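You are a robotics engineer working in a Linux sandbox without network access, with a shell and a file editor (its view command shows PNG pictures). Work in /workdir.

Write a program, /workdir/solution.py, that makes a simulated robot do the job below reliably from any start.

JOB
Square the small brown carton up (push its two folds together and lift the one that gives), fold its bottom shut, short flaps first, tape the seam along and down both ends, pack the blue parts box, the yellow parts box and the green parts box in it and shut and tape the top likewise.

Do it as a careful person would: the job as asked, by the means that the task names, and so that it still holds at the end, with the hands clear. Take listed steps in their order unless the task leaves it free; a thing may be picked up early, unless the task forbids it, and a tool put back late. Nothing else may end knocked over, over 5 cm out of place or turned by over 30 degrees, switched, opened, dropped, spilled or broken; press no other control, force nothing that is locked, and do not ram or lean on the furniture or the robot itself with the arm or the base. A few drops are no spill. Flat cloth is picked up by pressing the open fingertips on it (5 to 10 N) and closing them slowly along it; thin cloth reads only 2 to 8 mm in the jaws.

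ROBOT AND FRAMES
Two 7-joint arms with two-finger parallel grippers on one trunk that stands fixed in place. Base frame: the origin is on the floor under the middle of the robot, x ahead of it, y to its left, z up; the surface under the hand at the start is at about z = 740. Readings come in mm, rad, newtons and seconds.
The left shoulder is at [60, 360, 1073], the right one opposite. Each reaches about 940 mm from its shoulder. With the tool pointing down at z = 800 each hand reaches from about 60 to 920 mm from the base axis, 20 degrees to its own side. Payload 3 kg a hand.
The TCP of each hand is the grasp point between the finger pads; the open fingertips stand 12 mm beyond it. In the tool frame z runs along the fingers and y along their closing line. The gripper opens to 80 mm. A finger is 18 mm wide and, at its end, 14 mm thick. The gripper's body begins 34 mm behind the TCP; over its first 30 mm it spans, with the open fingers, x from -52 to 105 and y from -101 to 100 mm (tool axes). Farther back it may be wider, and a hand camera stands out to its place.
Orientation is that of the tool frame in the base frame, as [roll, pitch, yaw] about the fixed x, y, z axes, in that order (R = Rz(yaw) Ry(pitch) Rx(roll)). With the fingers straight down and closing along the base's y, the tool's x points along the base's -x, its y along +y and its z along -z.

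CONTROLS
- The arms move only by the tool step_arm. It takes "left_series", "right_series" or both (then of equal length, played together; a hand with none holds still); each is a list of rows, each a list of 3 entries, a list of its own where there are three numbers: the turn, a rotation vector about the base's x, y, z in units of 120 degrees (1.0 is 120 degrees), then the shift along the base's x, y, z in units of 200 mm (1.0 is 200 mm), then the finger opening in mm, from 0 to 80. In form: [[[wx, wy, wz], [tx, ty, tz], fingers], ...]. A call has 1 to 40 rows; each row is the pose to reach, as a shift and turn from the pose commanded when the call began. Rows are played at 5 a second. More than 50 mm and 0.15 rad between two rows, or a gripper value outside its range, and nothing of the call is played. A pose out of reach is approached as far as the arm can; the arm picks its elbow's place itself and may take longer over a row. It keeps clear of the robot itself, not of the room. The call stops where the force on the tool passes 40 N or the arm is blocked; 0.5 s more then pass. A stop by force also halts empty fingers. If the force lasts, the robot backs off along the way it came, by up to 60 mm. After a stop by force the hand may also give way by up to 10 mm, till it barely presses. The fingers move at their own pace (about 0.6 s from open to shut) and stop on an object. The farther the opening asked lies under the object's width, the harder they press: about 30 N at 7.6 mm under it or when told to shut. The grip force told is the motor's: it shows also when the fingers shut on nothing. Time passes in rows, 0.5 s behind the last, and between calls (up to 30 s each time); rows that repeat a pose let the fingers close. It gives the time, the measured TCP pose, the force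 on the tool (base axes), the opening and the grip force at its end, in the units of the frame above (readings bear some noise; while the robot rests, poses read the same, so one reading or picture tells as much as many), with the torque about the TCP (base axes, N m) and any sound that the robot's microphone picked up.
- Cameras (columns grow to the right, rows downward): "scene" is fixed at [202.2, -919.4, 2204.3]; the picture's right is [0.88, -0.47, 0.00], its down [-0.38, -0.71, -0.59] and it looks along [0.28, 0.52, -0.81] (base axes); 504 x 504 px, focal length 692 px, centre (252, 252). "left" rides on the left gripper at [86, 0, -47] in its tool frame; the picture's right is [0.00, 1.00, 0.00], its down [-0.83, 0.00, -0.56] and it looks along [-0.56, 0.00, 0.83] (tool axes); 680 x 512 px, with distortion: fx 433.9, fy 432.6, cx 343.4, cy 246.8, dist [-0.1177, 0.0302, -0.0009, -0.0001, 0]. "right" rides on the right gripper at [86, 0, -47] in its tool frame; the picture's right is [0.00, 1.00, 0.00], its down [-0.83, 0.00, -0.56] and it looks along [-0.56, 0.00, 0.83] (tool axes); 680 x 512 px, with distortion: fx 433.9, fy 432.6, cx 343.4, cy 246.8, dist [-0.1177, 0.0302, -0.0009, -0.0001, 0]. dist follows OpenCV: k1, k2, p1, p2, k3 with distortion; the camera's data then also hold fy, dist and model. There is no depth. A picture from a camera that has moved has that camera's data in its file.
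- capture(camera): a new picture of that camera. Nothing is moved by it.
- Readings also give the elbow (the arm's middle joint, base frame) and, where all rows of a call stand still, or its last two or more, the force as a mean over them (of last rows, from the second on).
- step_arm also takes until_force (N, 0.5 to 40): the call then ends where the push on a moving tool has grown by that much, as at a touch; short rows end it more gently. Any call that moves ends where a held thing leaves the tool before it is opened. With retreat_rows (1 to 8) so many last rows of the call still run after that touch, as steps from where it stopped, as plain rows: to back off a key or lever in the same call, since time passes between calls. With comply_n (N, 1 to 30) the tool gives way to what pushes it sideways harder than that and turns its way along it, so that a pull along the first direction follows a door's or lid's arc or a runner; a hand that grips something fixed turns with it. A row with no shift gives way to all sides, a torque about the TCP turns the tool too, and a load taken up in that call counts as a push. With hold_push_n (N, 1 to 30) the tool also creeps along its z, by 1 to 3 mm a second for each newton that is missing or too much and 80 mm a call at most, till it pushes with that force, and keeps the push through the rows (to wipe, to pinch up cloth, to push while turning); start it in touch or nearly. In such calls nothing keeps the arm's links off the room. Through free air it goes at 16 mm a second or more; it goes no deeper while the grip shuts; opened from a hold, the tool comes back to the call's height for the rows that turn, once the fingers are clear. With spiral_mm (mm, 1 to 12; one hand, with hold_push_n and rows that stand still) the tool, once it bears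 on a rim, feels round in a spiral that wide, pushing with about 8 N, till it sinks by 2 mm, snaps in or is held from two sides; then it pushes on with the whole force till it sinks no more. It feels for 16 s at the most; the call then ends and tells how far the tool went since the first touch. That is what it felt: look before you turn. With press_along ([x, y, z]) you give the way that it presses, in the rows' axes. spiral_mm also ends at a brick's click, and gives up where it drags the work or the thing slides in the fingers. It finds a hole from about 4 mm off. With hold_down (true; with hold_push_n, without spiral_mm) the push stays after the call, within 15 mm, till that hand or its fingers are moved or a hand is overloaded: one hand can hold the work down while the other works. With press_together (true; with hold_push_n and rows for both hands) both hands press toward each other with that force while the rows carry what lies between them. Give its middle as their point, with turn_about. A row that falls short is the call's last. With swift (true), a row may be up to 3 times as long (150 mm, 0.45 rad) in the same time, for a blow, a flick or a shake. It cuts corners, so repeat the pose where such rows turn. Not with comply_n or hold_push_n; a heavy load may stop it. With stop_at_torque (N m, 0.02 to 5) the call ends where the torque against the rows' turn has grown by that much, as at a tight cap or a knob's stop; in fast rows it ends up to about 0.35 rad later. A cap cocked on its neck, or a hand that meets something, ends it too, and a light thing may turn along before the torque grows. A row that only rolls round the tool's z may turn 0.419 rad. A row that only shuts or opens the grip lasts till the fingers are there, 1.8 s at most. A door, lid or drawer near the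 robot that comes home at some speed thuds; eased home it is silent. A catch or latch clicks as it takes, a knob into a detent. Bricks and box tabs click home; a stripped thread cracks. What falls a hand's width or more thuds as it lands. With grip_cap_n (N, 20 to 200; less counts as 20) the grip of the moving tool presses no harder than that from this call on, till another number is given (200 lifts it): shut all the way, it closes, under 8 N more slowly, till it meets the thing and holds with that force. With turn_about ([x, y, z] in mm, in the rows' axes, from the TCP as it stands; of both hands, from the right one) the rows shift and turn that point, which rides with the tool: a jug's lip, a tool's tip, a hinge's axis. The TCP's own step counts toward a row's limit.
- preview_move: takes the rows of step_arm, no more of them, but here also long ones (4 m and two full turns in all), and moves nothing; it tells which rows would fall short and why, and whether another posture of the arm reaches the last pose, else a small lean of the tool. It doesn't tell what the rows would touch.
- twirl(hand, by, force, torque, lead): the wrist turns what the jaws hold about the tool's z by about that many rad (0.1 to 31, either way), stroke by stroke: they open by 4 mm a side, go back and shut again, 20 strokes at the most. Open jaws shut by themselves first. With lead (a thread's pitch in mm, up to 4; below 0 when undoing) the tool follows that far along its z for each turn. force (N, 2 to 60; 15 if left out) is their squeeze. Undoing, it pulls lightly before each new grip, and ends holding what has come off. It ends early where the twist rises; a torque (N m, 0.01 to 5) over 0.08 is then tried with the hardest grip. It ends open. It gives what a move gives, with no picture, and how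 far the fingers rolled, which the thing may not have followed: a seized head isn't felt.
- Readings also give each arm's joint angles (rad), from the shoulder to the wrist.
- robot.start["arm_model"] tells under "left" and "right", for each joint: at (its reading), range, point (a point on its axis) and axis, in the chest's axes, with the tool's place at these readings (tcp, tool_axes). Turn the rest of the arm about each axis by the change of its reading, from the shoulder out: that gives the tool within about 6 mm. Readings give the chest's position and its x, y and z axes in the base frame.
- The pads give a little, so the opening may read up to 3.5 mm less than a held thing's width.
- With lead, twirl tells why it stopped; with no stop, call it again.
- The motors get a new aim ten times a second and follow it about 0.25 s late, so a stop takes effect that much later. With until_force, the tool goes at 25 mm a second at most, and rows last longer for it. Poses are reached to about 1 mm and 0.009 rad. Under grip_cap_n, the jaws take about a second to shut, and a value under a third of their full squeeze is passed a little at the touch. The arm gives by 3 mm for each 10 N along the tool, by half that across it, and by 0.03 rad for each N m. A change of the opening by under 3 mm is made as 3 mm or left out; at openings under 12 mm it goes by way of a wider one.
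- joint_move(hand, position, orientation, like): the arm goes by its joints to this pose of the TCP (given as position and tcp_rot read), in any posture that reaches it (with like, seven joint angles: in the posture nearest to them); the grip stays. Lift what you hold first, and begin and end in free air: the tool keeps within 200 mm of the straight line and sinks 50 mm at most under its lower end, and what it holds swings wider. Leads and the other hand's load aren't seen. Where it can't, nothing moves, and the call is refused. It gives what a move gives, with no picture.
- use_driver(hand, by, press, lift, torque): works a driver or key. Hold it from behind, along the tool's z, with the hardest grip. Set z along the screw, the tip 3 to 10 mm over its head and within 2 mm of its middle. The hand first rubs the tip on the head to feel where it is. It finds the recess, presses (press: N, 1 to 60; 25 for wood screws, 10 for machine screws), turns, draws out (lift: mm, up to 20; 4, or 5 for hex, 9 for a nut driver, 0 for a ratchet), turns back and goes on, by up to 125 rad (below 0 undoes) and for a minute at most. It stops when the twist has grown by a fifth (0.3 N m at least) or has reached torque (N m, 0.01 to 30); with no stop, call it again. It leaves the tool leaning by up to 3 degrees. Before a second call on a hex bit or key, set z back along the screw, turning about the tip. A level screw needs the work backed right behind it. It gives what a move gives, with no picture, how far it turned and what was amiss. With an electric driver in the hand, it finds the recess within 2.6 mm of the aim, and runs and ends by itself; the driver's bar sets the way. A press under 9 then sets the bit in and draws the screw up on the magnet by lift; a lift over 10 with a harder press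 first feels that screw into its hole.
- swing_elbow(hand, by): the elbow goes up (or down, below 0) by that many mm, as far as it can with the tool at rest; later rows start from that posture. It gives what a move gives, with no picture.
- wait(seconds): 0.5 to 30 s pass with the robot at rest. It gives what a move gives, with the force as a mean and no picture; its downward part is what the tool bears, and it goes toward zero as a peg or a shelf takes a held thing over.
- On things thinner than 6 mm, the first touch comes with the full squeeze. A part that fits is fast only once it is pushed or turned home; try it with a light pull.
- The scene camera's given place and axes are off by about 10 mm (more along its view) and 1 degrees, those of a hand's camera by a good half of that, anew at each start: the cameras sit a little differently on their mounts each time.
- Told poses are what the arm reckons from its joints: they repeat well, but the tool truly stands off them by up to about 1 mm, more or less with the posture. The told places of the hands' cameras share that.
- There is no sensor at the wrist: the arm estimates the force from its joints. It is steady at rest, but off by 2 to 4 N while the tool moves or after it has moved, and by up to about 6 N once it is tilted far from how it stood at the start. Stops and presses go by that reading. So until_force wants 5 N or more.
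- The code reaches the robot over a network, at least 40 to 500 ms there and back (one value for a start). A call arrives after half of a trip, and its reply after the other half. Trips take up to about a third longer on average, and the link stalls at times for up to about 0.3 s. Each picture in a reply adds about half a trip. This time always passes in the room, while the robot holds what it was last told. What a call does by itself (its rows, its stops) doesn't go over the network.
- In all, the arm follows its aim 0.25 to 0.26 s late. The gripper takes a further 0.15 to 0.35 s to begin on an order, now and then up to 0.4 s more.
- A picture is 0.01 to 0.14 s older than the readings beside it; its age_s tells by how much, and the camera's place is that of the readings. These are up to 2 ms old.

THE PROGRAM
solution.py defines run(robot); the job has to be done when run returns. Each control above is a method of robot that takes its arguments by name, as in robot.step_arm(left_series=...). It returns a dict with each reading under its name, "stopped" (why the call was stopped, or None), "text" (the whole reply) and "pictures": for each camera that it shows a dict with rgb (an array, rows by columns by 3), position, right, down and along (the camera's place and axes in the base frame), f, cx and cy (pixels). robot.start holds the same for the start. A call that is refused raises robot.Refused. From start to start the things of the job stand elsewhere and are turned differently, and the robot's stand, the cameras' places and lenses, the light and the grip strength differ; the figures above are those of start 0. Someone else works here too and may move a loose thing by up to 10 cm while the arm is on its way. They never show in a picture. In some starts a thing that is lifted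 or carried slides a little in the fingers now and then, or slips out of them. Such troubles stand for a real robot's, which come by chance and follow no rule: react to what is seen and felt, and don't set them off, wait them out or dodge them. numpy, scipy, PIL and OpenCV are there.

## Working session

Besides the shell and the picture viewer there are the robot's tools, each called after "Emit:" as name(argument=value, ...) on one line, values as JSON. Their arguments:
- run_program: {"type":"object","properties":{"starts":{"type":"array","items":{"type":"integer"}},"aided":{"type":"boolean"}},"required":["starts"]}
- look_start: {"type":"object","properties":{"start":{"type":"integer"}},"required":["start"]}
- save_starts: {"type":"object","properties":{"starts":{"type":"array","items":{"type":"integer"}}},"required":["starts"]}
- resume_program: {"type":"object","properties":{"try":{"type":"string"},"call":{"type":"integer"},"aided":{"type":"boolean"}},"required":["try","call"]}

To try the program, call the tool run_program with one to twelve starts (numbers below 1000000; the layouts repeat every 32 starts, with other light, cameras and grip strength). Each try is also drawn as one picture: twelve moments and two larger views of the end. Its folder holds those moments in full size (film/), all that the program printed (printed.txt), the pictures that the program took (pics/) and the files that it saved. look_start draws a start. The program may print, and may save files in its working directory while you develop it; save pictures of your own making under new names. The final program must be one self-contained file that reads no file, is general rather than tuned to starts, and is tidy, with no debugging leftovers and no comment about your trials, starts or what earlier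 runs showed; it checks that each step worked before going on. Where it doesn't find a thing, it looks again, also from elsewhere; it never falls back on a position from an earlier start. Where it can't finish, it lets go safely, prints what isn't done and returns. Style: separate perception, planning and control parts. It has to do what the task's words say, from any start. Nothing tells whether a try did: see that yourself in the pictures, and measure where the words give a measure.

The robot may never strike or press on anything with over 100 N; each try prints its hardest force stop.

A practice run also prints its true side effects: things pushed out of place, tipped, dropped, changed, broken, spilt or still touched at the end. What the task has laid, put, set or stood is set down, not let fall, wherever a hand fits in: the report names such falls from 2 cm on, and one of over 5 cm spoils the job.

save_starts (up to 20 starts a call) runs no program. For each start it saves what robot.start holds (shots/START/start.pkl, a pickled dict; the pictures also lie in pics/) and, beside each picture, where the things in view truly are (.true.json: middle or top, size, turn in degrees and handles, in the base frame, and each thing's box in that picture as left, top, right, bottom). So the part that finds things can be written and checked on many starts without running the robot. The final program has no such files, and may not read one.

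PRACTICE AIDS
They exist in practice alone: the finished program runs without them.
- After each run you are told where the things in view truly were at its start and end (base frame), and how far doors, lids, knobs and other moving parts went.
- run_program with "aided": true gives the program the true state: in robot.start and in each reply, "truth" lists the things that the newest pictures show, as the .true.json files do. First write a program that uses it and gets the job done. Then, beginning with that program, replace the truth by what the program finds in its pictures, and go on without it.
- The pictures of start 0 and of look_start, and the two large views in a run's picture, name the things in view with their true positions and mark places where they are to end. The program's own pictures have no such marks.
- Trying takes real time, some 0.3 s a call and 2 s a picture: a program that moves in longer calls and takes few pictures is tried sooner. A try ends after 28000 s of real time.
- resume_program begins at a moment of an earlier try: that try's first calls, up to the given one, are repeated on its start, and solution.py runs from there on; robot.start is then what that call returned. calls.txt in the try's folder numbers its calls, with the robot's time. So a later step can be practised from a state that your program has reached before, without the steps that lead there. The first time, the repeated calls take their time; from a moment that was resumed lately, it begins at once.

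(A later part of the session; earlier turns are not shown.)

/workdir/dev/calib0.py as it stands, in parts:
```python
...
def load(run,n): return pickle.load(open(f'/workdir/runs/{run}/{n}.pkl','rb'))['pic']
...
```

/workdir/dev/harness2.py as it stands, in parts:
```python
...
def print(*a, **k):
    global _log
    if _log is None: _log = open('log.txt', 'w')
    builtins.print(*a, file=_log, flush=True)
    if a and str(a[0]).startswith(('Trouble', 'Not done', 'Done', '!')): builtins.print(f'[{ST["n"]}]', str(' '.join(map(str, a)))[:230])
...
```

Emit:
run_program(starts=[35,66,69,72,77,80], aided=true)

```text
start 35: the program ran to its end; ended at 445 s after 226 calls; force stops 0; side effects: none; picture: runs/062_start35/film.png
truly, at the start (base frame, mm): small brown carton middle [657.0, -166.0, 742.0], turned -84.0 degrees; blue parts box middle [619.0, 88.0, 760.0], turned 121.0 degrees; small brown carton inside top [612.0, -170.0, 828.0], turned -84.0 degrees; yellow parts box middle [731.0, 41.0, 760.0], turned -79.0 degrees; green parts box middle [890.0, 118.0, 760.0], turned 169.0 degrees; small brown carton front bottom flap middle [563.0, -175.0, 742.0], turned to 0.0 degrees (shut 90.0, open 0.0); small brown carton left bottom flap middle [564.0, -139.0, 749.0], turned to 0.0 degrees (shut 90.0, open 0.0); small brown carton back bottom flap middle [580.0, -344.0, 752.0], turned to 0.0 degrees (shut 90.0, open 0.0); small brown carton left wall middle [653.0, -131.0, 749.0], turned to 2.0 degrees (shut 90.0, open 0.0); small brown carton back wall middle [673.0, -335.0, 752.0], turned to 178.0 degrees (shut 90.0, open 0.0); small brown carton right bottom flap middle [587.0, -378.0, 745.0], turned to -0.0 degrees (shut 90.0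, open 0.0); small brown carton right wall middle [677.0, -370.0, 745.0], turned to 2.0 degrees (shut 90.0, open 0.0); small brown carton front top flap middle [750.0, -157.0, 742.0], turned to 0.0 degrees (shut 90.0, open 0.0); small brown carton left top flap middle [743.0, -122.0, 749.0], turned to 0.0 degrees (shut 90.0, open 0.0); red button middle [640.0, 280.0, 746.0], turned -90.0 degrees; small brown carton back top flap middle [767.0, -326.0, 752.0], turned to 0.0 degrees (shut 90.0, open 0.0)
truly, at the end (base frame, mm): small brown carton middle [655.0, -310.0, 876.0], turned -14.0 degrees; blue parts box middle [619.0, 88.0, 760.0], turned 121.0 degrees; small brown carton inside top [676.0, -226.0, 921.0], turned -14.0 degrees; yellow parts box middle [786.0, 113.0, 760.0], turned -76.0 degrees; green parts box middle [890.0, 118.0, 760.0], turned 169.0 degrees; red tape gun middle [862.0, -623.0, 769.0], turned 9.0 degrees; cream shaft socket middle [633.0, 358.0, 750.0], turned -80.0 degrees; yellow lock block middle [620.0, 455.0, 748.0], turned -70.0 degrees; red button middle [640.0, 280.0, 746.0], turned -90.0 degrees; small brown carton front bottom flap middle [663.0, -277.0, 953.0], turned to 53.2 degrees (shut 90.0, open 0.0); small brown carton right wall middle [797.0, -257.0, 876.0], turned to 87.7 degrees (shut 90.0, open 0.0); small brown carton right bottom flap middle [756.0, -245.0, 924.0], turned to 88.9 degrees (shut 90.0, open 0.0); white catch middle [699.0, 365.0, 745.0], turned -105.0 degrees; small brown carton front top flap middle [655.0, -310.0, 783.0], turned to 0.8 degrees (shut 90.0, open 0.0); small brown carton right top flap middle [797.0, -257.0, 787.0], turned to -0.0 degrees (shut 90.0, open 0.0); blue upper shell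 middle [760.0, 260.0, 750.0], turned 5.0 degrees
truly, parts that move: small brown carton front bottom flap turns from 90 (shut) to 0 (open) degrees: 0 at the start, -3.9 to 90.3 on the way, 53.2 at the end; small brown carton left bottom flap turns from 90 (shut) to 0 (open) degrees: 0 at the start, 0 to 116.1 on the way, 88.9 at the end; small brown carton back bottom flap turns from 90 (shut) to 0 (open) degrees: 0 at the start, -3 to 90.3 on the way, 53.2 at the end; small brown carton left wall turns from 90 (shut) to 0 (open) degrees: 2 at the start, 2 to 89.5 on the way, 87.7 at the end; small brown carton back wall turns from 90 (shut) to 0 (open) degrees: 178 at the start, 90.5 to 178 on the way, 92.3 at the end; small brown carton right bottom flap turns from 90 (shut) to 0 (open) degrees: -0 at the start, -0.3 to 119 on the way, 88.9 at the end; small brown carton right wall turns from 90 (shut) to 0 (open) degrees: 2 at the start, 2 to 89.5 on the way, 87.7 at the end; small brown carton front top flap turns from 90 (shut) to 0 (open) degrees: 0 at the start, -0.1 to 4.3 on the way, 0.8 at the end
[23] ! moved yellow [731.  41. 760.] -> [767.  88. 760.] tilt 0 in pick
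[25] ! moved yellow [767.  88. 760.] -> [786. 113. 760.] tilt 0 in pick
[124] Trouble in tape_seam: a move was halted (right hand out of reach, approached as far as the arm can: row 9 (row 9: the arm is stretched; short by 20.0 mm and 0.035 rad)).
[125] Trouble in letting go: a move was halted (right hand out of reach, approached as far as the arm can: row 3 (row 3: the arm is stretched; short by 13.0 mm and 0.0 rad)).
[157] Trouble in tape_seam: a move was halted (right hand out of reach, approached as far as the arm can: row 9 (row 9: the arm is stretched; short by 20.0 mm and 0.017 rad)).
[158] Trouble in letting go: a move was halted (right hand out of reach, approached as far as the arm can: row 2 (row 2: the arm is stretched; short by 7.0 mm and 0.0 rad)).
[189] Trouble in tape_seam: a move was halted (right hand out of reach, approached as far as the arm can: row 9 (row 9: the arm is stretched; short by 19.0 mm and 0.035 rad)).
[190] Trouble in letting go: a move was halted (right hand out of reach, approached as far as the arm can: row 2 (row 2: the arm is stretched; short by 7.0 mm and 0.0 rad)).
[222] Trouble in tape_seam: a move was halted (right hand out of reach, approached as far as the arm can: row 9 (row 9: the arm is stretched; short by 21.0 mm and 0.035 rad)).
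[223] Trouble in letting go: a move was halted (right hand out of reach, approached as far as the arm can: row 2 (row 2: the arm is stretched; short by 7.0 mm and 0.0 rad)).
[226] Trouble in letting go: a move was halted (right hand out of reach, approached as far as the arm can: row 2 (row 2: the arm is stretched; short by 13.0 mm and 0.0 rad)).
[226] Not done: shutting and taping its bottom; packing the blue parts box; packing the yellow parts box; packing the green parts box; shutting and taping its top.

start 66: the program ran to its end; ended at 897 s after 386 calls; force stops 0; side effects: none; picture: runs/062_start66/film.png
truly, at the start (base frame, mm): small brown carton middle [730.0, -100.0, 742.0], turned -90.0 degrees; blue parts box middle [616.0, 189.0, 760.0], turned -42.0 degrees; small brown carton inside top [685.0, -100.0, 828.0], turned -90.0 degrees; yellow parts box middle [737.0, 121.0, 760.0], turned 73.0 degrees; green parts box middle [868.0, 172.0, 760.0], turned -26.0 degrees; red button middle [640.0, 380.0, 746.0], turned -90.0 degrees; cream shaft socket middle [633.0, 459.0, 750.0], turned -80.0 degrees; small brown carton front bottom flap middle [636.0, -100.0, 742.0], turned to 0.0 degrees (shut 90.0, open 0.0); small brown carton back bottom flap middle [636.0, -270.0, 752.0], turned to 0.0 degrees (shut 90.0, open 0.0); small brown carton left bottom flap middle [640.0, -65.0, 749.0], turned to 0.0 degrees (shut 90.0, open 0.0); blue upper shell middle [760.0, 360.0, 750.0], turned 5.0 degrees; small brown carton right bottom flap middle [640.0, -305.0, 745.0], turned to -0.0 degrees (shut 90.0, open 0.0); white catch middle [699.0, 465.0, 745.0], turned -105.0 degrees; small brown carton left wall middle [730.0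, -65.0, 749.0], turned to 2.0 degrees (shut 90.0, open 0.0); small brown carton back wall middle [730.0, -270.0, 752.0], turned to 178.0 degrees (shut 90.0, open 0.0); yellow lock block middle [620.0, 555.0, 748.0], turned -70.0 degrees
truly, at the end (base frame, mm): small brown carton middle [655.0, -301.0, 792.0], turned 170.0 degrees; red button middle [640.0, 380.0, 746.0], turned -90.0 degrees; cream shaft socket middle [633.0, 459.0, 750.0], turned -80.0 degrees; yellow lock block middle [620.0, 555.0, 748.0], turned -70.0 degrees; white catch middle [699.0, 465.0, 745.0], turned -105.0 degrees; blue upper shell middle [760.0, 360.0, 750.0], turned 5.0 degrees; small brown carton front top flap middle [662.0, -258.0, 843.0], turned to 90.2 degrees (shut 90.0, open 0.0)
truly, parts that move: small brown carton front bottom flap turns from 90 (shut) to 0 (open) degrees: 0 at the start, -3.8 to 90.3 on the way, 90 at the end; small brown carton back bottom flap turns from 90 (shut) to 0 (open) degrees: 0 at the start, -3 to 90.3 on the way, 90 at the end; small brown carton left bottom flap turns from 90 (shut) to 0 (open) degrees: 0 at the start, 0 to 118.2 on the way, 89.7 at the end; small brown carton right bottom flap turns from 90 (shut) to 0 (open) degrees: -0 at the start, -0.2 to 118.3 on the way, 89.7 at the end; small brown carton left wall turns from 90 (shut) to 0 (open) degrees: 2 at the start, 2 to 89.7 on the way, 89.2 at the end; small brown carton back wall turns from 90 (shut) to 0 (open) degrees: 178 at the start, 90.3 to 178 on the way, 90.8 at the end; small brown carton right wall turns from 90 (shut) to 0 (open) degrees: 2 at the start, 2 to 89.7 on the way, 89.2 at the end; small brown carton left top flap turns from 90 (shut) to 0 (open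) degrees: 0 at the start, -0.5 to 117.1 on the way, 90 at the end
[386] Done.

start 69: the program ran to its end; ended at 836 s after 374 calls; force stops 0; side effects: none; picture: runs/062_start69/film.png
truly, at the start (base frame, mm): small brown carton middle [717.0, -142.0, 742.0], turned -100.0 degrees; blue parts box middle [632.0, 82.0, 760.0], turned -32.0 degrees; small brown carton inside top [673.0, -134.0, 828.0], turned -100.0 degrees; yellow parts box middle [744.0, 132.0, 760.0], turned -91.0 degrees; green parts box middle [895.0, 66.0, 760.0], turned -42.0 degrees; red button middle [640.0, 330.0, 746.0], turned -90.0 degrees; small brown carton back bottom flap middle [594.0, -292.0, 752.0], turned to 0.0 degrees (shut 90.0, open 0.0); small brown carton right bottom flap middle [592.0, -328.0, 745.0], turned to -0.0 degrees (shut 90.0, open 0.0); cream shaft socket middle [633.0, 409.0, 750.0], turned -80.0 degrees; blue upper shell middle [760.0, 310.0, 750.0], turned 5.0 degrees; small brown carton front bottom flap middle [625.0, -125.0, 742.0], turned to 0.0 degrees (shut 90.0, open 0.0); small brown carton left bottom flap middle [635.0, -91.0, 749.0], turned to 0.0 degrees (shut 90.0, open 0.0); small brown carton back wall middle [687.0, -309.0, 752.0], turned to 178.0 degrees (shut 90.0, open 0.0); small brown carton right wall middle [681.0, -344.0, 745.0], turned to 2.0 degrees (shut 90.0, open 0.0); white catch middle [699.0, 415.0, 745.0], turned -105.0 degrees; small brown carton left wall middle [723.0, -107.0, 749.0], turned to 2.0 degrees (shut 90.0, open 0.0)
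truly, at the end (base frame, mm): small brown carton middle [656.0, -311.0, 792.0], turned 173.0 degrees; cream shaft socket middle [633.0, 409.0, 750.0], turned -80.0 degrees; red button middle [640.0, 330.0, 746.0], turned -90.0 degrees; yellow lock block middle [620.0, 505.0, 748.0], turned -70.0 degrees; white catch middle [699.0, 415.0, 745.0], turned -105.0 degrees; small brown carton front top flap middle [662.0, -268.0, 843.0], turned to 90.2 degrees (shut 90.0, open 0.0); blue upper shell middle [760.0, 310.0, 750.0], turned 5.0 degrees; small brown carton right top flap middle [588.0, -214.0, 839.0], turned to 90.0 degrees (shut 90.0, open 0.0)
truly, parts that move: small brown carton back bottom flap turns from 90 (shut) to 0 (open) degrees: 0 at the start, -2.9 to 90.3 on the way, 90 at the end; small brown carton right bottom flap turns from 90 (shut) to 0 (open) degrees: -0 at the start, -0 to 117.8 on the way, 89.7 at the end; small brown carton front bottom flap turns from 90 (shut) to 0 (open) degrees: 0 at the start, -4.1 to 90.3 on the way, 90 at the end; small brown carton left bottom flap turns from 90 (shut) to 0 (open) degrees: 0 at the start, 0 to 116.5 on the way, 89.7 at the end; small brown carton back wall turns from 90 (shut) to 0 (open) degrees: 178 at the start, 90.1 to 178 on the way, 90.7 at the end; small brown carton right wall turns from 90 (shut) to 0 (open) degrees: 2 at the start, 2 to 89.9 on the way, 89.3 at the end; small brown carton left wall turns from 90 (shut) to 0 (open) degrees: 2 at the start, 2 to 89.9 on the way, 89.3 at the end; small brown carton back top flap turns from 90 (shut) to 0 (open) degrees: 0 at the start, -0.5 to 90.3 on the way, 90.3 at the end
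[23] ! moved blue p [632.  82. 760.] -> [635. 148. 760.] tilt 0 in pick
[374] Done.

start 72: the program ran to its end; ended at 886 s after 475 calls; force stops 1, the hardest at 40 N; side effects: none; picture: runs/062_start72/film.png
truly, at the start (base frame, mm): small brown carton middle [737.0, -170.0, 742.0], turned -101.0 degrees; blue parts box middle [616.0, 123.0, 760.0], turned 87.0 degrees; small brown carton inside top [694.0, -161.0, 828.0], turned -101.0 degrees; yellow parts box middle [730.0, 40.0, 760.0], turned -93.0 degrees; green parts box middle [828.0, 120.0, 760.0], turned -109.0 degrees; red button middle [640.0, 280.0, 746.0], turned -90.0 degrees; blue upper shell middle [760.0, 260.0, 750.0], turned 5.0 degrees; small brown carton back bottom flap middle [612.0, -318.0, 752.0], turned to 0.0 degrees (shut 90.0, open 0.0); small brown carton front bottom flap middle [645.0, -152.0, 742.0], turned to 0.0 degrees (shut 90.0, open 0.0); small brown carton right bottom flap middle [609.0, -353.0, 745.0], turned to -0.0 degrees (shut 90.0, open 0.0); cream shaft socket middle [633.0, 359.0, 750.0], turned -80.0 degrees; small brown carton left bottom flap middle [656.0, -118.0, 749.0], turned to 0.0 degrees (shut 90.0, open 0.0); white catch middle [699.0, 365.0, 745.0], turned -105.0 degrees; small brown carton back wall middle [704.0, -337.0, 752.0], turned to 178.0 degrees (shut 90.0, open 0.0); small brown carton right wall middle [697.0, -371.0, 745.0], turned to 2.0 degrees (shut 90.0, open 0.0); small brown carton left wall middle [744.0, -136.0, 749.0], turned to 2.0 degrees (shut 90.0, open 0.0)
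truly, at the end (base frame, mm): small brown carton middle [620.0, -304.0, 876.0], turned -24.0 degrees; blue parts box middle [616.0, 123.0, 760.0], turned 87.0 degrees; yellow parts box middle [715.0, 43.0, 760.0], turned -30.0 degrees; green parts box middle [828.0, 120.0, 760.0], turned -109.0 degrees; cream shaft socket middle [633.0, 359.0, 750.0], turned -80.0 degrees; small brown carton front bottom flap middle [634.0, -273.0, 953.0], turned to 53.2 degrees (shut 90.0, open 0.0); yellow lock block middle [620.0, 455.0, 748.0], turned -70.0 degrees; red button middle [640.0, 280.0, 746.0], turned -90.0 degrees; white catch middle [699.0, 365.0, 745.0], turned -105.0 degrees; steel spring middle [695.0, 445.0, 744.0], turned -90.0 degrees; small brown carton left bottom flap middle [586.0, -195.0, 924.0], turned to 88.9 degrees (shut 90.0, open 0.0); small brown carton front top flap middle [620.0, -303.0, 783.0], turned to 1.0 degrees (shut 90.0, open 0.0); small brown carton right bottom flap middle [731.0, -257.0, 924.0], turned to 88.9 degrees (shut 90.0, open 0.0); small brown carton left wall middle [547.0, -176.0, 876.0], turned to 87.7 degrees (shut 90.0, open 0.0); blue upper shell middle [760.0, 260.0, 750.0], turned 5.0 degrees
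truly, parts that move: small brown carton back bottom flap turns from 90 (shut) to 0 (open) degrees: 0 at the start, -3 to 90.3 on the way, 53.2 at the end; small brown carton front bottom flap turns from 90 (shut) to 0 (open) degrees: 0 at the start, -4.9 to 90.3 on the way, 53.2 at the end; small brown carton right bottom flap turns from 90 (shut) to 0 (open) degrees: -0 at the start, -0 to 117.1 on the way, 88.9 at the end; small brown carton left bottom flap turns from 90 (shut) to 0 (open) degrees: 0 at the start, 0 to 116.4 on the way, 88.9 at the end; small brown carton back wall turns from 90 (shut) to 0 (open) degrees: 178 at the start, 90.1 to 178 on the way, 92.3 at the end; small brown carton right wall turns from 90 (shut) to 0 (open) degrees: 2 at the start, 2 to 89.9 on the way, 87.7 at the end; small brown carton left wall turns from 90 (shut) to 0 (open) degrees: 2 at the start, 2 to 89.9 on the way, 87.7 at the end; small brown carton back top flap turns from 90 (shut) to 0 (open) degrees: 0 at the start, -0.3 to 1.8 on the way, 0.6 at the end
[309] Trouble in tape_seam: a move was halted (stopped in row 5 (right hand): the held thing left the tool; the commanded pose is now the measured one).
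[310] Trouble in letting go: a move was halted (stopped in row 4 (right hand): the force on the tool passed its limit at 40 N (the readings are from after the stop); the commanded pose is now the measured one).
[351] Trouble in tape_seam: a move was halted (stopped in row 35 (right hand): the held thing left the tool; the commanded pose is now the measured one).
[415] Trouble in look_round: not found: tape gun.
[472] Trouble in look_round: not found: tape gun.
[475] Not done: shutting and taping its bottom; packing the blue parts box; packing the yellow parts box; packing the green parts box; shutting and taping its top.

start 77: the program ran to its end; ended at 507 s after 257 calls; force stops 1, the hardest at 43 N; side effects: none; picture: runs/062_start77/film.png
truly, at the start (base frame, mm): small brown carton middle [672.0, -248.0, 742.0], turned -88.0 degrees; blue parts box middle [689.0, -23.0, 760.0], turned -152.0 degrees; small brown carton inside top [628.0, -250.0, 828.0], turned -88.0 degrees; yellow parts box middle [906.0, -98.0, 760.0], turned 19.0 degrees; green parts box middle [826.0, 21.0, 760.0], turned -26.0 degrees; red button middle [640.0, 180.0, 746.0], turned -90.0 degrees; cream shaft socket middle [633.0, 258.0, 750.0], turned -80.0 degrees; white catch middle [699.0, 265.0, 745.0], turned -105.0 degrees; blue upper shell middle [760.0, 160.0, 750.0], turned 5.0 degrees; small brown carton back bottom flap middle [583.0, -421.0, 752.0], turned to 0.0 degrees (shut 90.0, open 0.0); small brown carton front bottom flap middle [578.0, -251.0, 742.0], turned to 0.0 degrees (shut 90.0, open 0.0); small brown carton left bottom flap middle [581.0, -216.0, 749.0], turned to 0.0 degrees (shut 90.0, open 0.0); steel spring middle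 [695.0, 345.0, 744.0], turned -90.0 degrees; yellow lock block middle [620.0, 355.0, 748.0], turned -70.0 degrees; small brown carton right bottom flap middle [588.0, -456.0, 745.0], turned to -0.0 degrees (shut 90.0, open 0.0); small brown carton back wall middle [677.0, -418.0, 752.0], turned to 178.0 degrees (shut 90.0, open 0.0)
truly, at the end (base frame, mm): small brown carton middle [653.0, -291.0, 876.0], turned -19.0 degrees; blue parts box middle [632.0, 65.0, 760.0], turned -90.0 degrees; small brown carton inside top [681.0, -209.0, 921.0], turned -19.0 degrees; yellow parts box middle [716.0, 55.0, 760.0], turned 90.0 degrees; green parts box middle [826.0, 21.0, 760.0], turned -26.0 degrees; red tape gun middle [852.0, -693.0, 769.0], turned 1.0 degrees; yellow lock block middle [620.0, 355.0, 748.0], turned -70.0 degrees; cream shaft socket middle [633.0, 258.0, 750.0], turned -80.0 degrees; leaflet middle [1007.0, -380.0, 873.0], turned -92.0 degrees; white catch middle [699.0, 265.0, 745.0], turned -105.0 degrees; red button middle [640.0, 180.0, 746.0], turned -90.0 degrees; blue lower shell middle [755.0, 470.0, 752.0], turned -10.0 degrees; small brown carton front bottom flap middle [664.0, -258.0, 953.0], turned to 53.2 degrees (shut 90.0, open 0.0); small brown carton right wall middle [799.0, -249.0, 876.0], turned to 87.7 degrees (shut 90.0, open 0.0)
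truly, parts that move: small brown carton back bottom flap turns from 90 (shut) to 0 (open) degrees: 0 at the start, -3 to 90.3 on the way, 53.2 at the end; small brown carton front bottom flap turns from 90 (shut) to 0 (open) degrees: 0 at the start, -5.7 to 90.3 on the way, 53.2 at the end; small brown carton left bottom flap turns from 90 (shut) to 0 (open) degrees: 0 at the start, 0 to 116.7 on the way, 88.9 at the end; small brown carton right bottom flap turns from 90 (shut) to 0 (open) degrees: -0 at the start, -0 to 117.3 on the way, 88.9 at the end; small brown carton back wall turns from 90 (shut) to 0 (open) degrees: 178 at the start, 88.6 to 178 on the way, 92.3 at the end; small brown carton left wall turns from 90 (shut) to 0 (open) degrees: 2 at the start, 2 to 91.4 on the way, 87.7 at the end; small brown carton left top flap turns from 90 (shut) to 0 (open) degrees: 0 at the start, 0 to 0 on the way, 0 at the end; small brown carton right wall turns from 90 (shut) to 0 (open) degrees: 2 at the start, 2 to 91.4 on the way, 87.7 at the end
[27] Trouble in square_up: a move was halted (stopped in row 4 (left hand): the held thing left the tool; the commanded pose is now the measured one).
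[29] Trouble in letting go: a move was halted (stopped in row 6 (left hand): the force on the tool passed its limit at 43 N (the readings are from after the stop); the commanded pose is now the measured one).
[188] Trouble in tape_seam: a move was halted (right hand out of reach, approached as far as the arm can: row 10 (row 10: the arm is stretched; short by 39.0 mm and 0.035 rad)).
[189] Trouble in letting go: a move was halted (right hand out of reach, approached as far as the arm can: row 2 (row 2: the arm is stretched; short by 7.0 mm and 0.0 rad)).
[220] Trouble in tape_seam: a move was halted (right hand out of reach, approached as far as the arm can: row 10 (row 10: the arm is stretched; short by 37.0 mm and 0.035 rad)).
[221] Trouble in letting go: a move was halted (right hand out of reach, approached as far as the arm can: row 3 (row 3: the arm is stretched; short by 13.0 mm and 0.0 rad)).
[253] Trouble in tape_seam: a move was halted (right hand out of reach, approached as far as the arm can: row 10 (row 10: the arm is stretched; short by 36.0 mm and 0.035 rad)).
[254] Trouble in letting go: a move was halted (right hand out of reach, approached as far as the arm can: row 3 (row 3: the arm is stretched; short by 13.0 mm and 0.0 rad)).
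[257] Trouble in letting go: a move was halted (right hand out of reach, approached as far as the arm can: row 2 (row 2: the arm is stretched; short by 7.0 mm and 0.0 rad)).
[257] Not done: shutting and taping its bottom; packing the blue parts box; packing the yellow parts box; packing the green parts box; shutting and taping its top.

start 80: the program ran to its end; ended at 977 s after 375 calls; force stops 0; side effects: none; picture: runs/062_start80/film.png
truly, at the start (base frame, mm): small brown carton middle [730.0, -250.0, 742.0], turned -90.0 degrees; blue parts box middle [640.0, 49.0, 760.0], turned -172.0 degrees; small brown carton inside top [685.0, -250.0, 828.0], turned -90.0 degrees; yellow parts box middle [754.0, 1.0, 760.0], turned -87.0 degrees; green parts box middle [871.0, -33.0, 760.0], turned -85.0 degrees; red button middle [640.0, 230.0, 746.0], turned -90.0 degrees; blue upper shell middle [760.0, 210.0, 750.0], turned 5.0 degrees; cream shaft socket middle [633.0, 309.0, 750.0], turned -80.0 degrees; small brown carton back bottom flap middle [636.0, -420.0, 752.0], turned to 0.0 degrees (shut 90.0, open 0.0); white catch middle [699.0, 315.0, 745.0], turned -105.0 degrees; small brown carton front bottom flap middle [636.0, -250.0, 742.0], turned to 0.0 degrees (shut 90.0, open 0.0); small brown carton left bottom flap middle [640.0, -215.0, 749.0], turned to 0.0 degrees (shut 90.0, open 0.0); small brown carton right bottom flap middle [640.0, -455.0, 745.0], turned to -0.0 degrees (shut 90.0, open 0.0); yellow lock block middle [620.0, 405.0, 748.0], turned -70.0 degrees; steel spring middle [695.0, 395.0, 744.0], turned -90.0 degrees; small brown carton back wall middle [730.0, -420.0, 752.0], turned to 178.0 degrees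 (shut 90.0, open 0.0)
truly, at the end (base frame, mm): small brown carton middle [656.0, -310.0, 792.0], turned 174.0 degrees; small brown carton front top flap middle [661.0, -267.0, 843.0], turned to 90.2 degrees (shut 90.0, open 0.0); small brown carton right top flap middle [586.0, -214.0, 839.0], turned to 90.0 degrees (shut 90.0, open 0.0)
truly, parts that move: small brown carton back bottom flap turns from 90 (shut) to 0 (open) degrees: 0 at the start, -3 to 90.3 on the way, 90 at the end; small brown carton front bottom flap turns from 90 (shut) to 0 (open) degrees: 0 at the start, -3.9 to 90.3 on the way, 90 at the end; small brown carton left bottom flap turns from 90 (shut) to 0 (open) degrees: 0 at the start, 0 to 116.6 on the way, 89.7 at the end; small brown carton right bottom flap turns from 90 (shut) to 0 (open) degrees: -0 at the start, -0 to 117.7 on the way, 89.7 at the end; small brown carton back wall turns from 90 (shut) to 0 (open) degrees: 178 at the start, 89.5 to 178 on the way, 90.9 at the end; small brown carton left wall turns from 90 (shut) to 0 (open) degrees: 2 at the start, 2 to 90.5 on the way, 89.1 at the end; small brown carton right wall turns from 90 (shut) to 0 (open) degrees: 2 at the start, 2 to 90.5 on the way, 89.1 at the end; small brown carton back top flap turns from 90 (shut) to 0 (open) degrees: 0 at the start, -0.2 to 90.3 on the way, 90.3 at the end
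[375] Done.
```

```bash
cd /workdir; sed -n '/== tape_seam/,$p' runs/062_start72/log.txt | grep -vE "STAYS|TAPE" | cut -c1-210 | grep -nE "Trouble|HELD|GUN|==|thud|snap|left the|force on|grip" | head -70; echo; sed -n '/PLAN/,/== look_round/p' runs/062_start77/log.txt | head -24 | cut -c1-220
```

```text
1:== tape_seam @295 t=503
4:    [304] GUN [ 716.7 -643.5  769. ] 5.0 err [-2.1 -0.3 -0. ] (1.0, 415) 0.1s
5:    [306] GUN [ 718.4 -643.5  769. ] 4.9 err [-0.4 -0.4 -0.1] (0.99, 226) 0.1s
6:  [309] take_gun:1569 | r lag[0. 0. 0.] F[ 2.4 -1.5 -1.8] g0.0  stopped in row 5 (right hand): the held thing left the tool; 
7:Trouble in tape_seam: a move was halted (stopped in row 5 (right hand): the held thing left the tool; the commanded pose is now the measured one).
8:  [310] put_gun:1602 | r lag[0. 0. 0.] F[ 2.2 -1.   0.9] g0.0  stopped in row 4 (right hand): the force on the tool passed  
9:Trouble in letting go: a move was halted (stopped in row 4 (right hand): the force on the tool passed its limit at 40 N (the readings are from after the stop); the commanded pose is now the measured one).
11:== look_round @315 t=544
13:    [333] GUN [ 703.7 -655.6  769. ] 3.0 err [-2.2  0.6  0. ] (0.98, 1162) 0.3s
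17:== tape_seam @335 t=574
21:    [345] GUN [ 703.9 -655.7  769. ] 3.6 err [-2.   0.4  0.6] (1.0, 418) 0.1s
22:    [347] GUN [ 705.3 -655.7  769. ] 3.5 err [-0.6  0.3  0.5] (0.99, 223) 0.1s
24:  [351] lay_tape:1579 | r lag[0. 0. 0.] F[4.5 1.4 2. ] g0.0  stopped in row 35 (right hand): the held thing left the tool 
25:Trouble in tape_seam: a move was halted (stopped in row 35 (right hand): the held thing left the tool; the commanded pose is now the measured one).
27:    [357] GUN None err None (0.0, 387) (0.44, 399) 9 more 0.7s
29:== look_round @361 t=650
31:    [379] GUN None err None (0.0, 724) (0.42, 624) 17 more 5.3s
36:    [397] GUN None err None (0.0, 1129) (0.36, 733) 17 more 5.1s
44:    [415] GUN None err None (0.0, 1129) (0.36, 733) 17 more 5.2s
48:Trouble in look_round: not found: tape gun.
49:== look_round @418 t=778
51:    [436] GUN None err None (0.0, 693) (0.44, 580) 17 more 5.1s
56:    [454] GUN None err None (0.0, 1129) (0.39, 732) 17 more 5.3s
61:    [472] GUN None err None (0.0, 1129) (0.39, 732) 17 more 5.5s
65:Trouble in look_round: not found: tape gun.

  PLAN [('blue', 'lift', 'left', [632.0, 66.0], 90), ('yellow', 'drag', 'right', [692.0, -30.0], 19), ('yellow', 'lift', 'left', [716.0, 54.0], 90)] 7.2s
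    [22] BOX blue [689.3 -21.9 740. ] 28 40 err [ 0.3  1.1 -0.2]  (1.0, 300, 0.97) 0.1s 
    [24] BOX blue [689.  -21.9 740. ] 28 40 err [-0.   1.1  0.1]  (1.0, 349, 0.96) 0.0s 
  [27] lift_box:1723 | l lag[0. 0. 0.] F[ 1.1 -0.6  0.7] g0.0  stopped in row 4 (left hand): the held thing left the tool;  
Trouble in square_up: a move was halted (stopped in row 4 (left hand): the held thing left the tool; the commanded pose is now the measured one).
  [28] set_box:1710 | l lag[0.4 0.5 3.7] F[0.4 0.1 6.4] g0.0   
  [29] set_box:1711 | l lag[0. 0. 0.] F[-1.7  1.2  7.8] g0.0  stopped in row 6 (left hand): the force on the tool passed i 
Trouble in letting go: a move was halted (stopped in row 6 (left hand): the force on the tool passed its limit at 43 N (the readings are from after the stop); the commanded pose is now the measured one).
== look_round @31 t=57
  PLAN [('blue', 'lift', 'left', [632.0, 66.0], 90), ('yellow', 'drag', 'right', [692.0, -30.0], 20), ('yellow', 'lift', 'left', [716.0, 54.0], 90)] 4.4s
    [54] BOX blue [681.5 -23.8 740. ] 26 40 err [0.5 1.2 0. ]  (0.99, 298, 0.97) 0.1s 
    [56] BOX blue [680.8 -24.3 740. ] 26 40 err [-0.2  0.7  0.4]  (1.0, 343, 0.96) 0.1s 
    HELD liftbox blue  c[ 6.5 -0.5 12.7]  tilt 1 g50.6
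    [64] BOX blue [632.3  65.5 740. ] 90 40 err [0.3 0.5 0. ]  (1.0, 303, 0.97) 0.1s 
    [68] BOX yellow [906.5 -97.7 740. ] 19 40 err [0.5 0.3 0.4]  (0.99, 255, 0.92) 0.1s 
    [70] BOX yellow [906.  -98.1 740. ] 20 40 err [ 0.  -0.1  0.5]  (0.99, 165, 0.89) 0.1s 
  [71] drag_box:1737 | r lag[ 0.2 -0.4  2.9] F[0.9 1.3 6.3] g0.0   
  [72] drag_box:1738 | r lag[0.2 0.6 3.1] F[3.4 0.9 6.5] g0.0   
    [74] BOX yellow [691.3 -28.3 740. ] 19 40 err [ 1.3 -0.3  0.1]  (0.99, 192, 0.94) 0.1s 
    [78] BOX yellow [690.2 -27.3 740. ] 19 40 err [0.2 0.7 0.2]  (0.99, 297, 0.98) 0.1s 
    [80] BOX yellow [689.6 -27.9 740. ] 19 40 err [-0.4  0.1  0.5]  (1.0, 334, 0.96) 0.1s 
    HELD liftbox yello c[ 8.1 -0.5 12.1]  tilt 0 g50.6
    [88] BOX yellow [715.6  54.8 740. ] 90 40 err [-0.4 -0.2  0.4]  (1.0, 303, 0.97) 0.1s 
    [93] CARTON see_carton [ 672.8 -248.3  740. ] 1.7 op2.4 [-0.  0.  0. -0.] err[ 0.8 -0.4 -0.3  0.4] [-0.  0.  0. -0.] (8, 0.9, 2499, 0.75) 0.5s 
```

View /workdir/runs/062_start72/film.png

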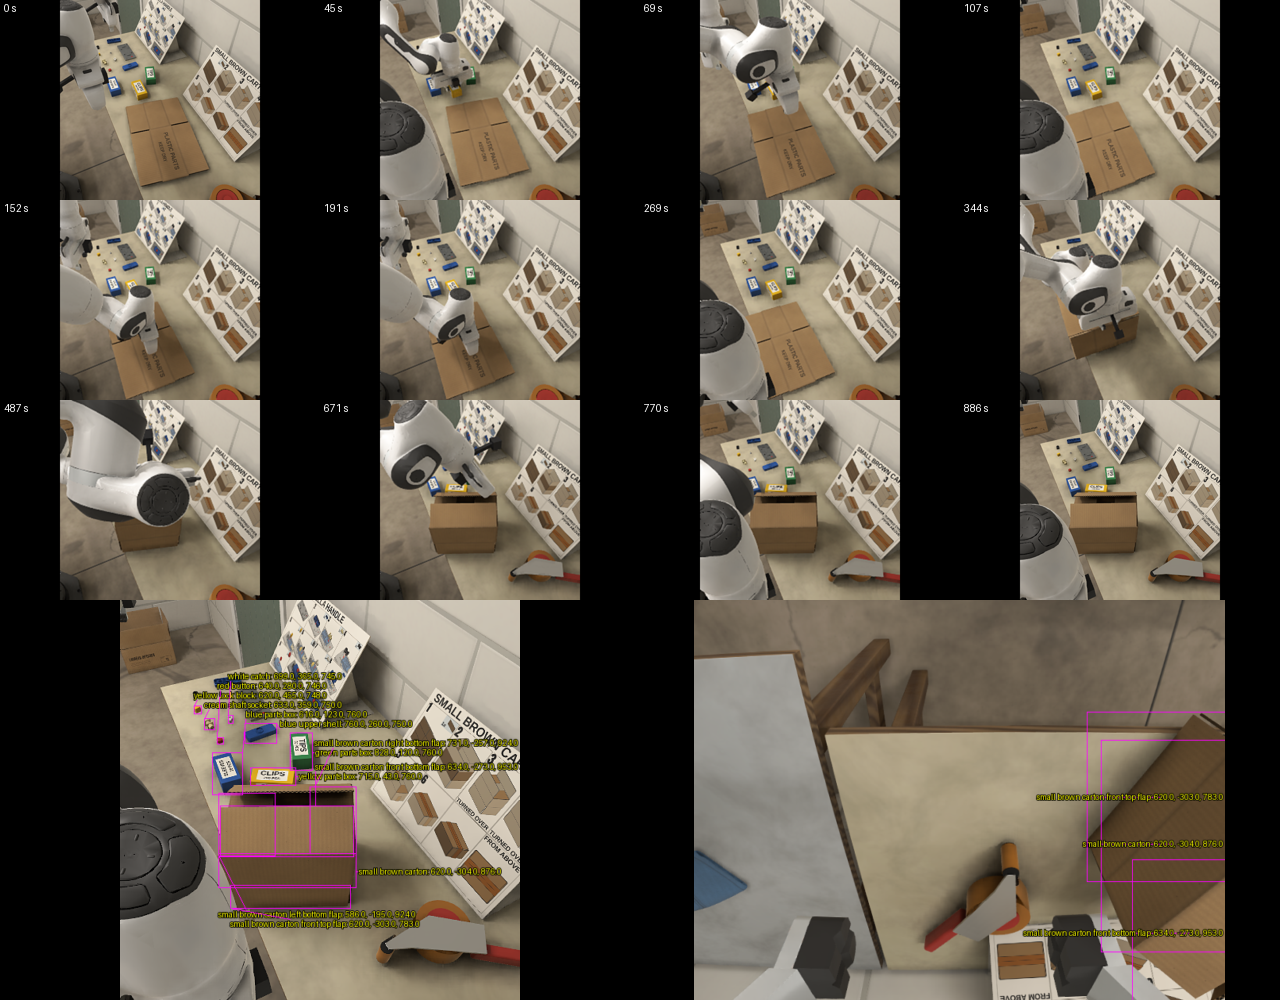

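```bash
cd /workdir; sed -n '1,/== fold_short/p' runs/062_start72/log.txt | grep -E "PLAN|HELD|==|Trouble|!|CARTON" | cut -c1-170 | head -70; grep -nE "^(30[6-9]|31[0-2]|34[7-9]|35[0-3])\b" runs/062_start72/calls.txt | cut -c1-200; python3 - <<'E'
import pickle,glob
for f in sorted(glob.glob('/workdir/runs/062_start72/v3[5-9]*.pkl')):
    x=pickle.load(open(f,'rb'))
    for t in x['truth'] or []:
        if 'gun' in t['name']: print(f[-22:],{k:v for k,v in t.items() if k!='box'}); break
    else: continue
    break
E
```

```text
== look_round @0 t=0
    [18] CARTON look_round [ 737.4 -171.2  740. ] -11.5 op1.9 [ 0. -0. -0.  0.] err[ 0.6 -1.1 -0.5 -0.1] [ 0. -0. -0.  0.] (8, 1.0, 6349, 0.78) 1.5s 
== square_up @19 t=33
  PLAN [('yellow', 'lift', 'left', [704.0, 54.0], 90)] 0.6s
    HELD liftbox yello c[ 8.3 -1.1 12.5]  tilt 0 g50.9
    [35] CARTON see_carton [ 737.1 -170.7  740. ] -11.5 op1.8 [ 0. -0.  0.  0.] err[ 0.2 -0.6 -0.5 -0.2] [ 0. -0.  0.  0.] (8, 1.0, 2289, 0.77) 0.6s 
    [43] CARTON see_carton [ 654.3 -171.   740. ] -6.2 op1.8 [ 0. -0.  0. -0.] err[ 0.3  0.  -0.2 -0.2] [-0. -0.  0. -0.] (8, 0.91, 2558, 0.77) 0.8s 
== square_up @43 t=69
    [48] CARTON see_carton [ 653.8 -171.1  740. ] -6.1 op1.8 [ 0. -0.  0. -0.] err[-0.2 -0.2 -0.1 -0.2] [-0. -0.  0. -0.] (8, 0.91, 2513, 0.76) 0.6s 
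    [56] CARTON see_carton [ 646.5 -170.7  740. ] -5.0 op1.8 [ 0. -0. -0.  0.] err[-0.4 -0.7 -0.  -0.2] [-0. -0. -0.  0.] (8, 0.92, 2548, 0.76) 0.6s 
== square_up @56 t=87
    [60] CARTON see_carton [ 646.9 -170.4  740. ] -5.3 op1.8 [ 0. -0. -0. -0.] err[-0.1 -0.4 -0.3 -0.2] [-0. -0. -0. -0.] (8, 0.93, 2513, 0.76) 0.6s 
    [68] CARTON see_carton [ 646.5 -170.5  740. ] -5.0 op1.8 [-0. -0. -0. -0.] err[ 0.5 -0.5 -0.  -0.2] [-0. -0. -0. -0.] (8, 0.92, 2544, 0.76) 0.5s 
== square_up @68 t=103
    [72] CARTON see_carton [ 646.2 -170.7  740. ] -5.0 op1.8 [ 0. -0. -0. -0.] err[ 0.2 -0.7  0.  -0.2] [-0. -0. -0. -0.] (8, 0.93, 2506, 0.76) 0.6s 
    [80] CARTON see_carton [ 644.  -170.4  740. ] -4.8 op1.7 [-0. -0. -0. -0.] err[ 0.  -0.4  0.2 -0.3] [-0. -0. -0. -0.] (8, 0.93, 2541, 0.76) 0.6s 
== square_up @80 t=120
    [84] CARTON see_carton [ 643.8 -170.5  740. ] -4.7 op1.7 [ 0. -0. -0.  0.] err[-0.1 -0.5  0.3 -0.3] [-0. -0. -0.  0.] (8, 0.94, 2516, 0.76) 0.5s 
    [92] CARTON see_carton [ 643.3 -170.8  740. ] -4.6 op1.7 [-0. -0. -0. -0.] err[ 0.3 -0.8 -0.6 -0.3] [-0. -0. -0. -0.] (8, 0.93, 2530, 0.76) 0.6s 
== square_up @92 t=139
    [96] CARTON see_carton [ 643.2 -170.6  740. ] -4.7 op1.7 [-0. -0. -0.  0.] err[ 0.3 -0.6 -0.7 -0.3] [-0. -0. -0.  0.] (8, 0.94, 2509, 0.76) 0.6s 
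    [104] CARTON see_carton [ 642.7 -170.9  740. ] -4.5 op1.6 [ 0.  0.  0. -0.] err[ 0.7 -0.8 -0.5 -0.4] [-0.  0.  0. -0.] (8, 0.94, 2537, 0.76) 0.7s 
== square_up @104 t=157
    [109] CARTON see_carton [ 642.7 -170.8  740. ] -4.5 op1.6 [ 0. -0.  0. -0.] err[ 0.8 -0.7 -0.5 -0.4] [-0. -0.  0. -0.] (8, 0.94, 2481, 0.76) 0.5s 
    [117] CARTON see_carton [ 643.1 -170.4  740. ] -4.4 op1.5 [ 0. -0.  0. -0.] err[ 1.1 -0.3 -0.4 -0.5] [-0. -0.  0. -0.] (8, 0.94, 2527, 0.76) 0.6s 
== square_up @117 t=176
    [121] CARTON see_carton [ 642.8 -170.7  740. ] -4.3 op1.5 [ 0. -0. -0. -0.] err[ 0.8 -0.6 -0.3 -0.5] [-0. -0. -0. -0.] (8, 0.93, 2516, 0.76) 0.5s 
    [129] CARTON see_carton [ 642.3 -170.7  740. ] -4.2 op1.5 [ 0. -0. -0. -0.] err[ 0.3 -0.7 -0.2 -0.5] [-0. -0. -0. -0.] (8, 0.93, 2527, 0.76) 0.5s 
== square_up @129 t=194
    [133] CARTON see_carton [ 642.2 -170.9  740. ] -4.2 op1.5 [ 0. -0. -0. -0.] err[ 0.2 -0.8 -0.2 -0.5] [-0. -0. -0. -0.] (8, 0.93, 2516, 0.75) 0.8s 
    [141] CARTON see_carton [ 641.7 -170.6  740. ] -4.1 op1.5 [ 0. -0. -0. -0.] err[ 0.7 -0.5 -0.1 -0.5] [-0. -0. -0. -0.] (8, 0.93, 2527, 0.76) 0.5s 
== square_up @141 t=210
    [145] CARTON see_carton [ 641.6 -170.5  740. ] -4.1 op1.5 [ 0. -0. -0. -0.] err[ 0.6 -0.5 -0.1 -0.5] [-0. -0. -0. -0.] (8, 0.93, 2513, 0.75) 0.5s 
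    [153] CARTON see_carton [ 641.1 -170.4  740. ] -4.0 op1.5 [ 0.  0. -0. -0.] err[ 1.1 -0.3  0.  -0.5] [-0.  0. -0. -0.] (8, 0.93, 2534, 0.76) 0.6s 
== square_up @153 t=228
    [157] CARTON see_carton [ 641.3 -170.4  740. ] -4.0 op1.5 [ 0. -0. -0. -0.] err[ 1.3 -0.3 -0.  -0.5] [-0. -0. -0. -0.] (8, 0.94, 2492, 0.76) 0.6s 
    [165] CARTON see_carton [ 641.  -170.6  740. ] -3.6 op1.5 [ 0. -0. -0. -0.] err[ 0.  -0.6  0.4 -0.5] [-0. -0. -0. -0.] (8, 0.94, 2502, 0.76) 0.6s 
== square_up @165 t=245
    [170] CARTON see_carton [ 641.3 -170.6  740. ] -3.8 op1.4 [ 0. -0. -0. -0.] err[ 0.3 -0.6  0.2 -0.6] [-0. -0. -0. -0.] (8, 0.93, 2509, 0.76) 0.5s 
    [178] CARTON see_carton [ 640.7 -170.7  740. ] -3.5 op1.4 [-0.  0. -0. -0.] err[ 0.7 -0.7  0.5 -0.6] [-0.  0. -0. -0.] (8, 0.93, 2534, 0.76) 0.7s 
== square_up @178 t=264
    [182] CARTON see_carton [ 640.7 -170.7  740. ] -3.7 op1.4 [ 0. -0. -0.  0.] err[ 0.8 -0.6  0.3 -0.6] [-0. -0. -0.  0.] (8, 0.93, 2530, 0.76) 0.6s 
    [190] CARTON see_carton [ 640.3 -170.4  740. ] -3.6 op1.4 [ 0. -0. -0. -0.] err[ 0.3 -0.4 -0.6 -0.6] [-0. -0. -0. -0.] (8, 0.94, 2530, 0.76) 0.7s 
== square_up @190 t=281
    [194] CARTON see_carton [ 640.3 -170.5  740. ] -3.6 op1.4 [ 0. -0. -0. -0.] err[ 0.3 -0.4 -0.6 -0.6] [-0. -0. -0. -0.] (8, 0.93, 2513, 0.75) 0.5s 
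    [202] CARTON see_carton [ 639.5 -170.3  740. ] -3.4 op1.4 [ 0.  0. -0. -0.] err[ 0.6 -0.3 -0.4 -0.6] [-0.  0. -0. -0.] (8, 0.93, 2534, 0.76) 0.6s 
== square_up @202 t=298
  PLAN [('yellow', 'lift', 'left', [716.0, 42.0], 150)] 0.8s
    HELD liftbox yello c[ 8.4 -0.3 13.9]  tilt 0 g50.6
    [219] CARTON see_carton [ 639.9 -171.4  740. ] -3.5 op1.7 [ 0. -0.  0. -0.] err[ 1.  -1.3 -0.5 -0.3] [-0. -0.  0. -0.] (8, 1.0, 2131, 0.83) 0.6s 
    [228] CARTON see_carton [ 637.1 -165.9  740. ] -2.8 op88.3 [ 3.  0. -2.  2.] err[-1.9 -0.   0.2 -0.3] [ 3.  0. -2.  2.] (8, 0.9, 812, 0.75) (35, 0.89, 815, 0.82) 0.9s
    [235] CARTON see_carton [ 645.9 -155.1  740. ] -5.1 op83.0 [ 0. 39. -4. -0.] err[ 2.  -0.9 -0.1  0.1] [ 3.  1. -3. -0.] (8, 0.97, 2989, 0.8) 0.8s 
== stand_up @235 t=368
    [249] CARTON see_carton [ 667.7 -208.   923. ] 80.5 op80.7 [-6. 37.  1.  0.] err[ 0.1 -0.7  0.2 -0.2] [-1. -0.  1.  0.] (8, 0.99, 2313, 0.89) 1.0s 
== fold_short @249 t=403
306:306 522.1 s capture
307:307 523.3 s step_arm
308:308 525.6 s step_arm
309:309 527.9 s step_arm
310:310 529.5 s step_arm
311:311 531.0 s step_arm
312:312 534.3 s step_arm
347:347 603.1 s capture
348:348 604.3 s step_arm
349:349 606.6 s step_arm
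350:350 610.1 s step_arm
351:351 618.0 s step_arm
352:352 626.7 s step_arm
353:353 629.9 s step_arm
2/v372_lookround_l.pkl {'name': 'red tape gun', 'centre': [879.0, -519.0, 767.0], 'size': [307.0, 125.0, 58.0], 'yaw': 146.0, 'tilt': 176, 'foot_top_z': [727.0, 808.0], 'handles': [[946.0, -586.0, 761.0]]}
```

```bash
cd /workdir; grep slide_carton: runs/062_start72/log.txt | head -8; grep -h slide_carton: runs/062_start{66,69,77,80}/log.txt runs/061_start41/log.txt| head -16; grep -c "== square_up" runs/06[12]*/log.txt; python3 - <<'E'
import pickle,numpy as np
G=pickle.load(open('/workdir/dev/guns.pkl','rb'))
for s in range(32):
    x,y,a=G[s][:3]; x-=10; print(f'{s}:({x:.0f},{y:.0f},{a:.0f}) r{np.hypot(x-60,y+360):.0f}',end='  ')
E
```

```text
  [33] slide_carton:1406 | l lag[0.7 0.  0.6] F[-0.6  1.6  1.7] g65.8 | r lag[ 0.1 -1.6  0.2] F[ 2.6 -0.3 -0.5] g79.9   
  [39] slide_carton:1411 | r lag[0.3 0.7 6. ] F[-2.3  0.2 11.1] g79.9   
  [40] slide_carton:1412 | r lag[3.4 0.7 6.1] F[5.4 1.3 8.3] g79.9   
  [52] slide_carton:1411 | r lag[-0.4  0.   6.1] F[-1.6 -2.6 12.5] g79.9   
  [53] slide_carton:1412 | r lag[4.  1.1 5.9] F[ 7.8  2.  11.3] g79.9   
  [64] slide_carton:1411 | r lag[0.3 0.9 5.8] F[-2.4  0.8 14. ] g79.9   
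  [65] slide_carton:1412 | r lag[3.3 1.6 6.1] F[5.2 3.3 9.9] g79.7   
  [76] slide_carton:1411 | r lag[1.  0.1 6.1] F[-0.7  0.9 12.1] g79.9   
  [26] slide_carton:1411 | r lag[ 0.4 -0.4  6.4] F[-0.9  0.7  7.2] g80.2   
  [27] slide_carton:1412 | r lag[ 2.9 -0.6  6.6] F[5.1 0.2 7.3] g80.2   
  [33] slide_carton:1411 | r lag[0.9 0.2 5.7] F[-1.7 -2.   7.9] g79.9   
  [34] slide_carton:1412 | r lag[4.1 0.2 5.6] F[5.2 0.8 7.5] g79.9   
  [97] slide_carton:1411 | r lag[ 1.2 -0.4  6.1] F[-4.2  0.8 13.5] g79.8   
  [98] slide_carton:1412 | r lag[3.3 0.2 6. ] F[ 5.6  0.6 11.3] g79.7   
  [36] slide_carton:1411 | r lag[ 1.  -0.4  5.9] F[-2.  -1.1 10.7] g79.8   
  [37] slide_carton:1412 | r lag[3.4 0.3 6. ] F[ 3.3 -0.9 10.6] g80.1   
  [59] slide_carton:1389 | r lag[0.5 0.1 5.9] F[-1.6  1.9 11.5] g79.2   
  [60] slide_carton:1390 | r lag[ 2.5 -2.   5.8] F[ 1.9 -1.2 10.5] g79.6   
runs/061_start35/log.txt:4
runs/061_start41/log.txt:2
runs/061_start51/log.txt:2
runs/061_start57/log.txt:2
runs/062_start35/log.txt:2
runs/062_start66/log.txt:2
runs/062_start69/log.txt:2
runs/062_start72/log.txt:15
runs/062_start77/log.txt:3
runs/062_start80/log.txt:2
0:(734,-528,5) r695  1:(696,-558,9) r666  2:(734,-572,19) r707  3:(807,-634,10) r795  4:(746,-576,26) r719  5:(682,-529,12) r645  6:(695,-539,5) r660  7:(716,-658,12) r720  8:(733,-672,35) r742  9:(706,-711,25) r735  10:(697,-525,1) r658  11:(810,-601,-0) r787  12:(709,-598,5) r691  13:(793,-712,2) r813  14:(690,-690,6) r711  15:(698,-577,-1) r674  16:(717,-720,5) r749  17:(723,-511,6) r680  18:(682,-602,-1) r668  19:(717,-726,3) r753  20:(700,-598,25) r683  21:(799,-575,3) r769  22:(706,-635,8) r702  23:(695,-669,12) r707  24:(663,-585,21) r644  25:(711,-678,9) r724  26:(721,-578,-73) r696  27:(774,-616,-4) r758  28:(679,-693,10) r703  29:(700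,-608,6) r687  30:(665,-627,5) r662  31:(719,-600,-5) r702  
```

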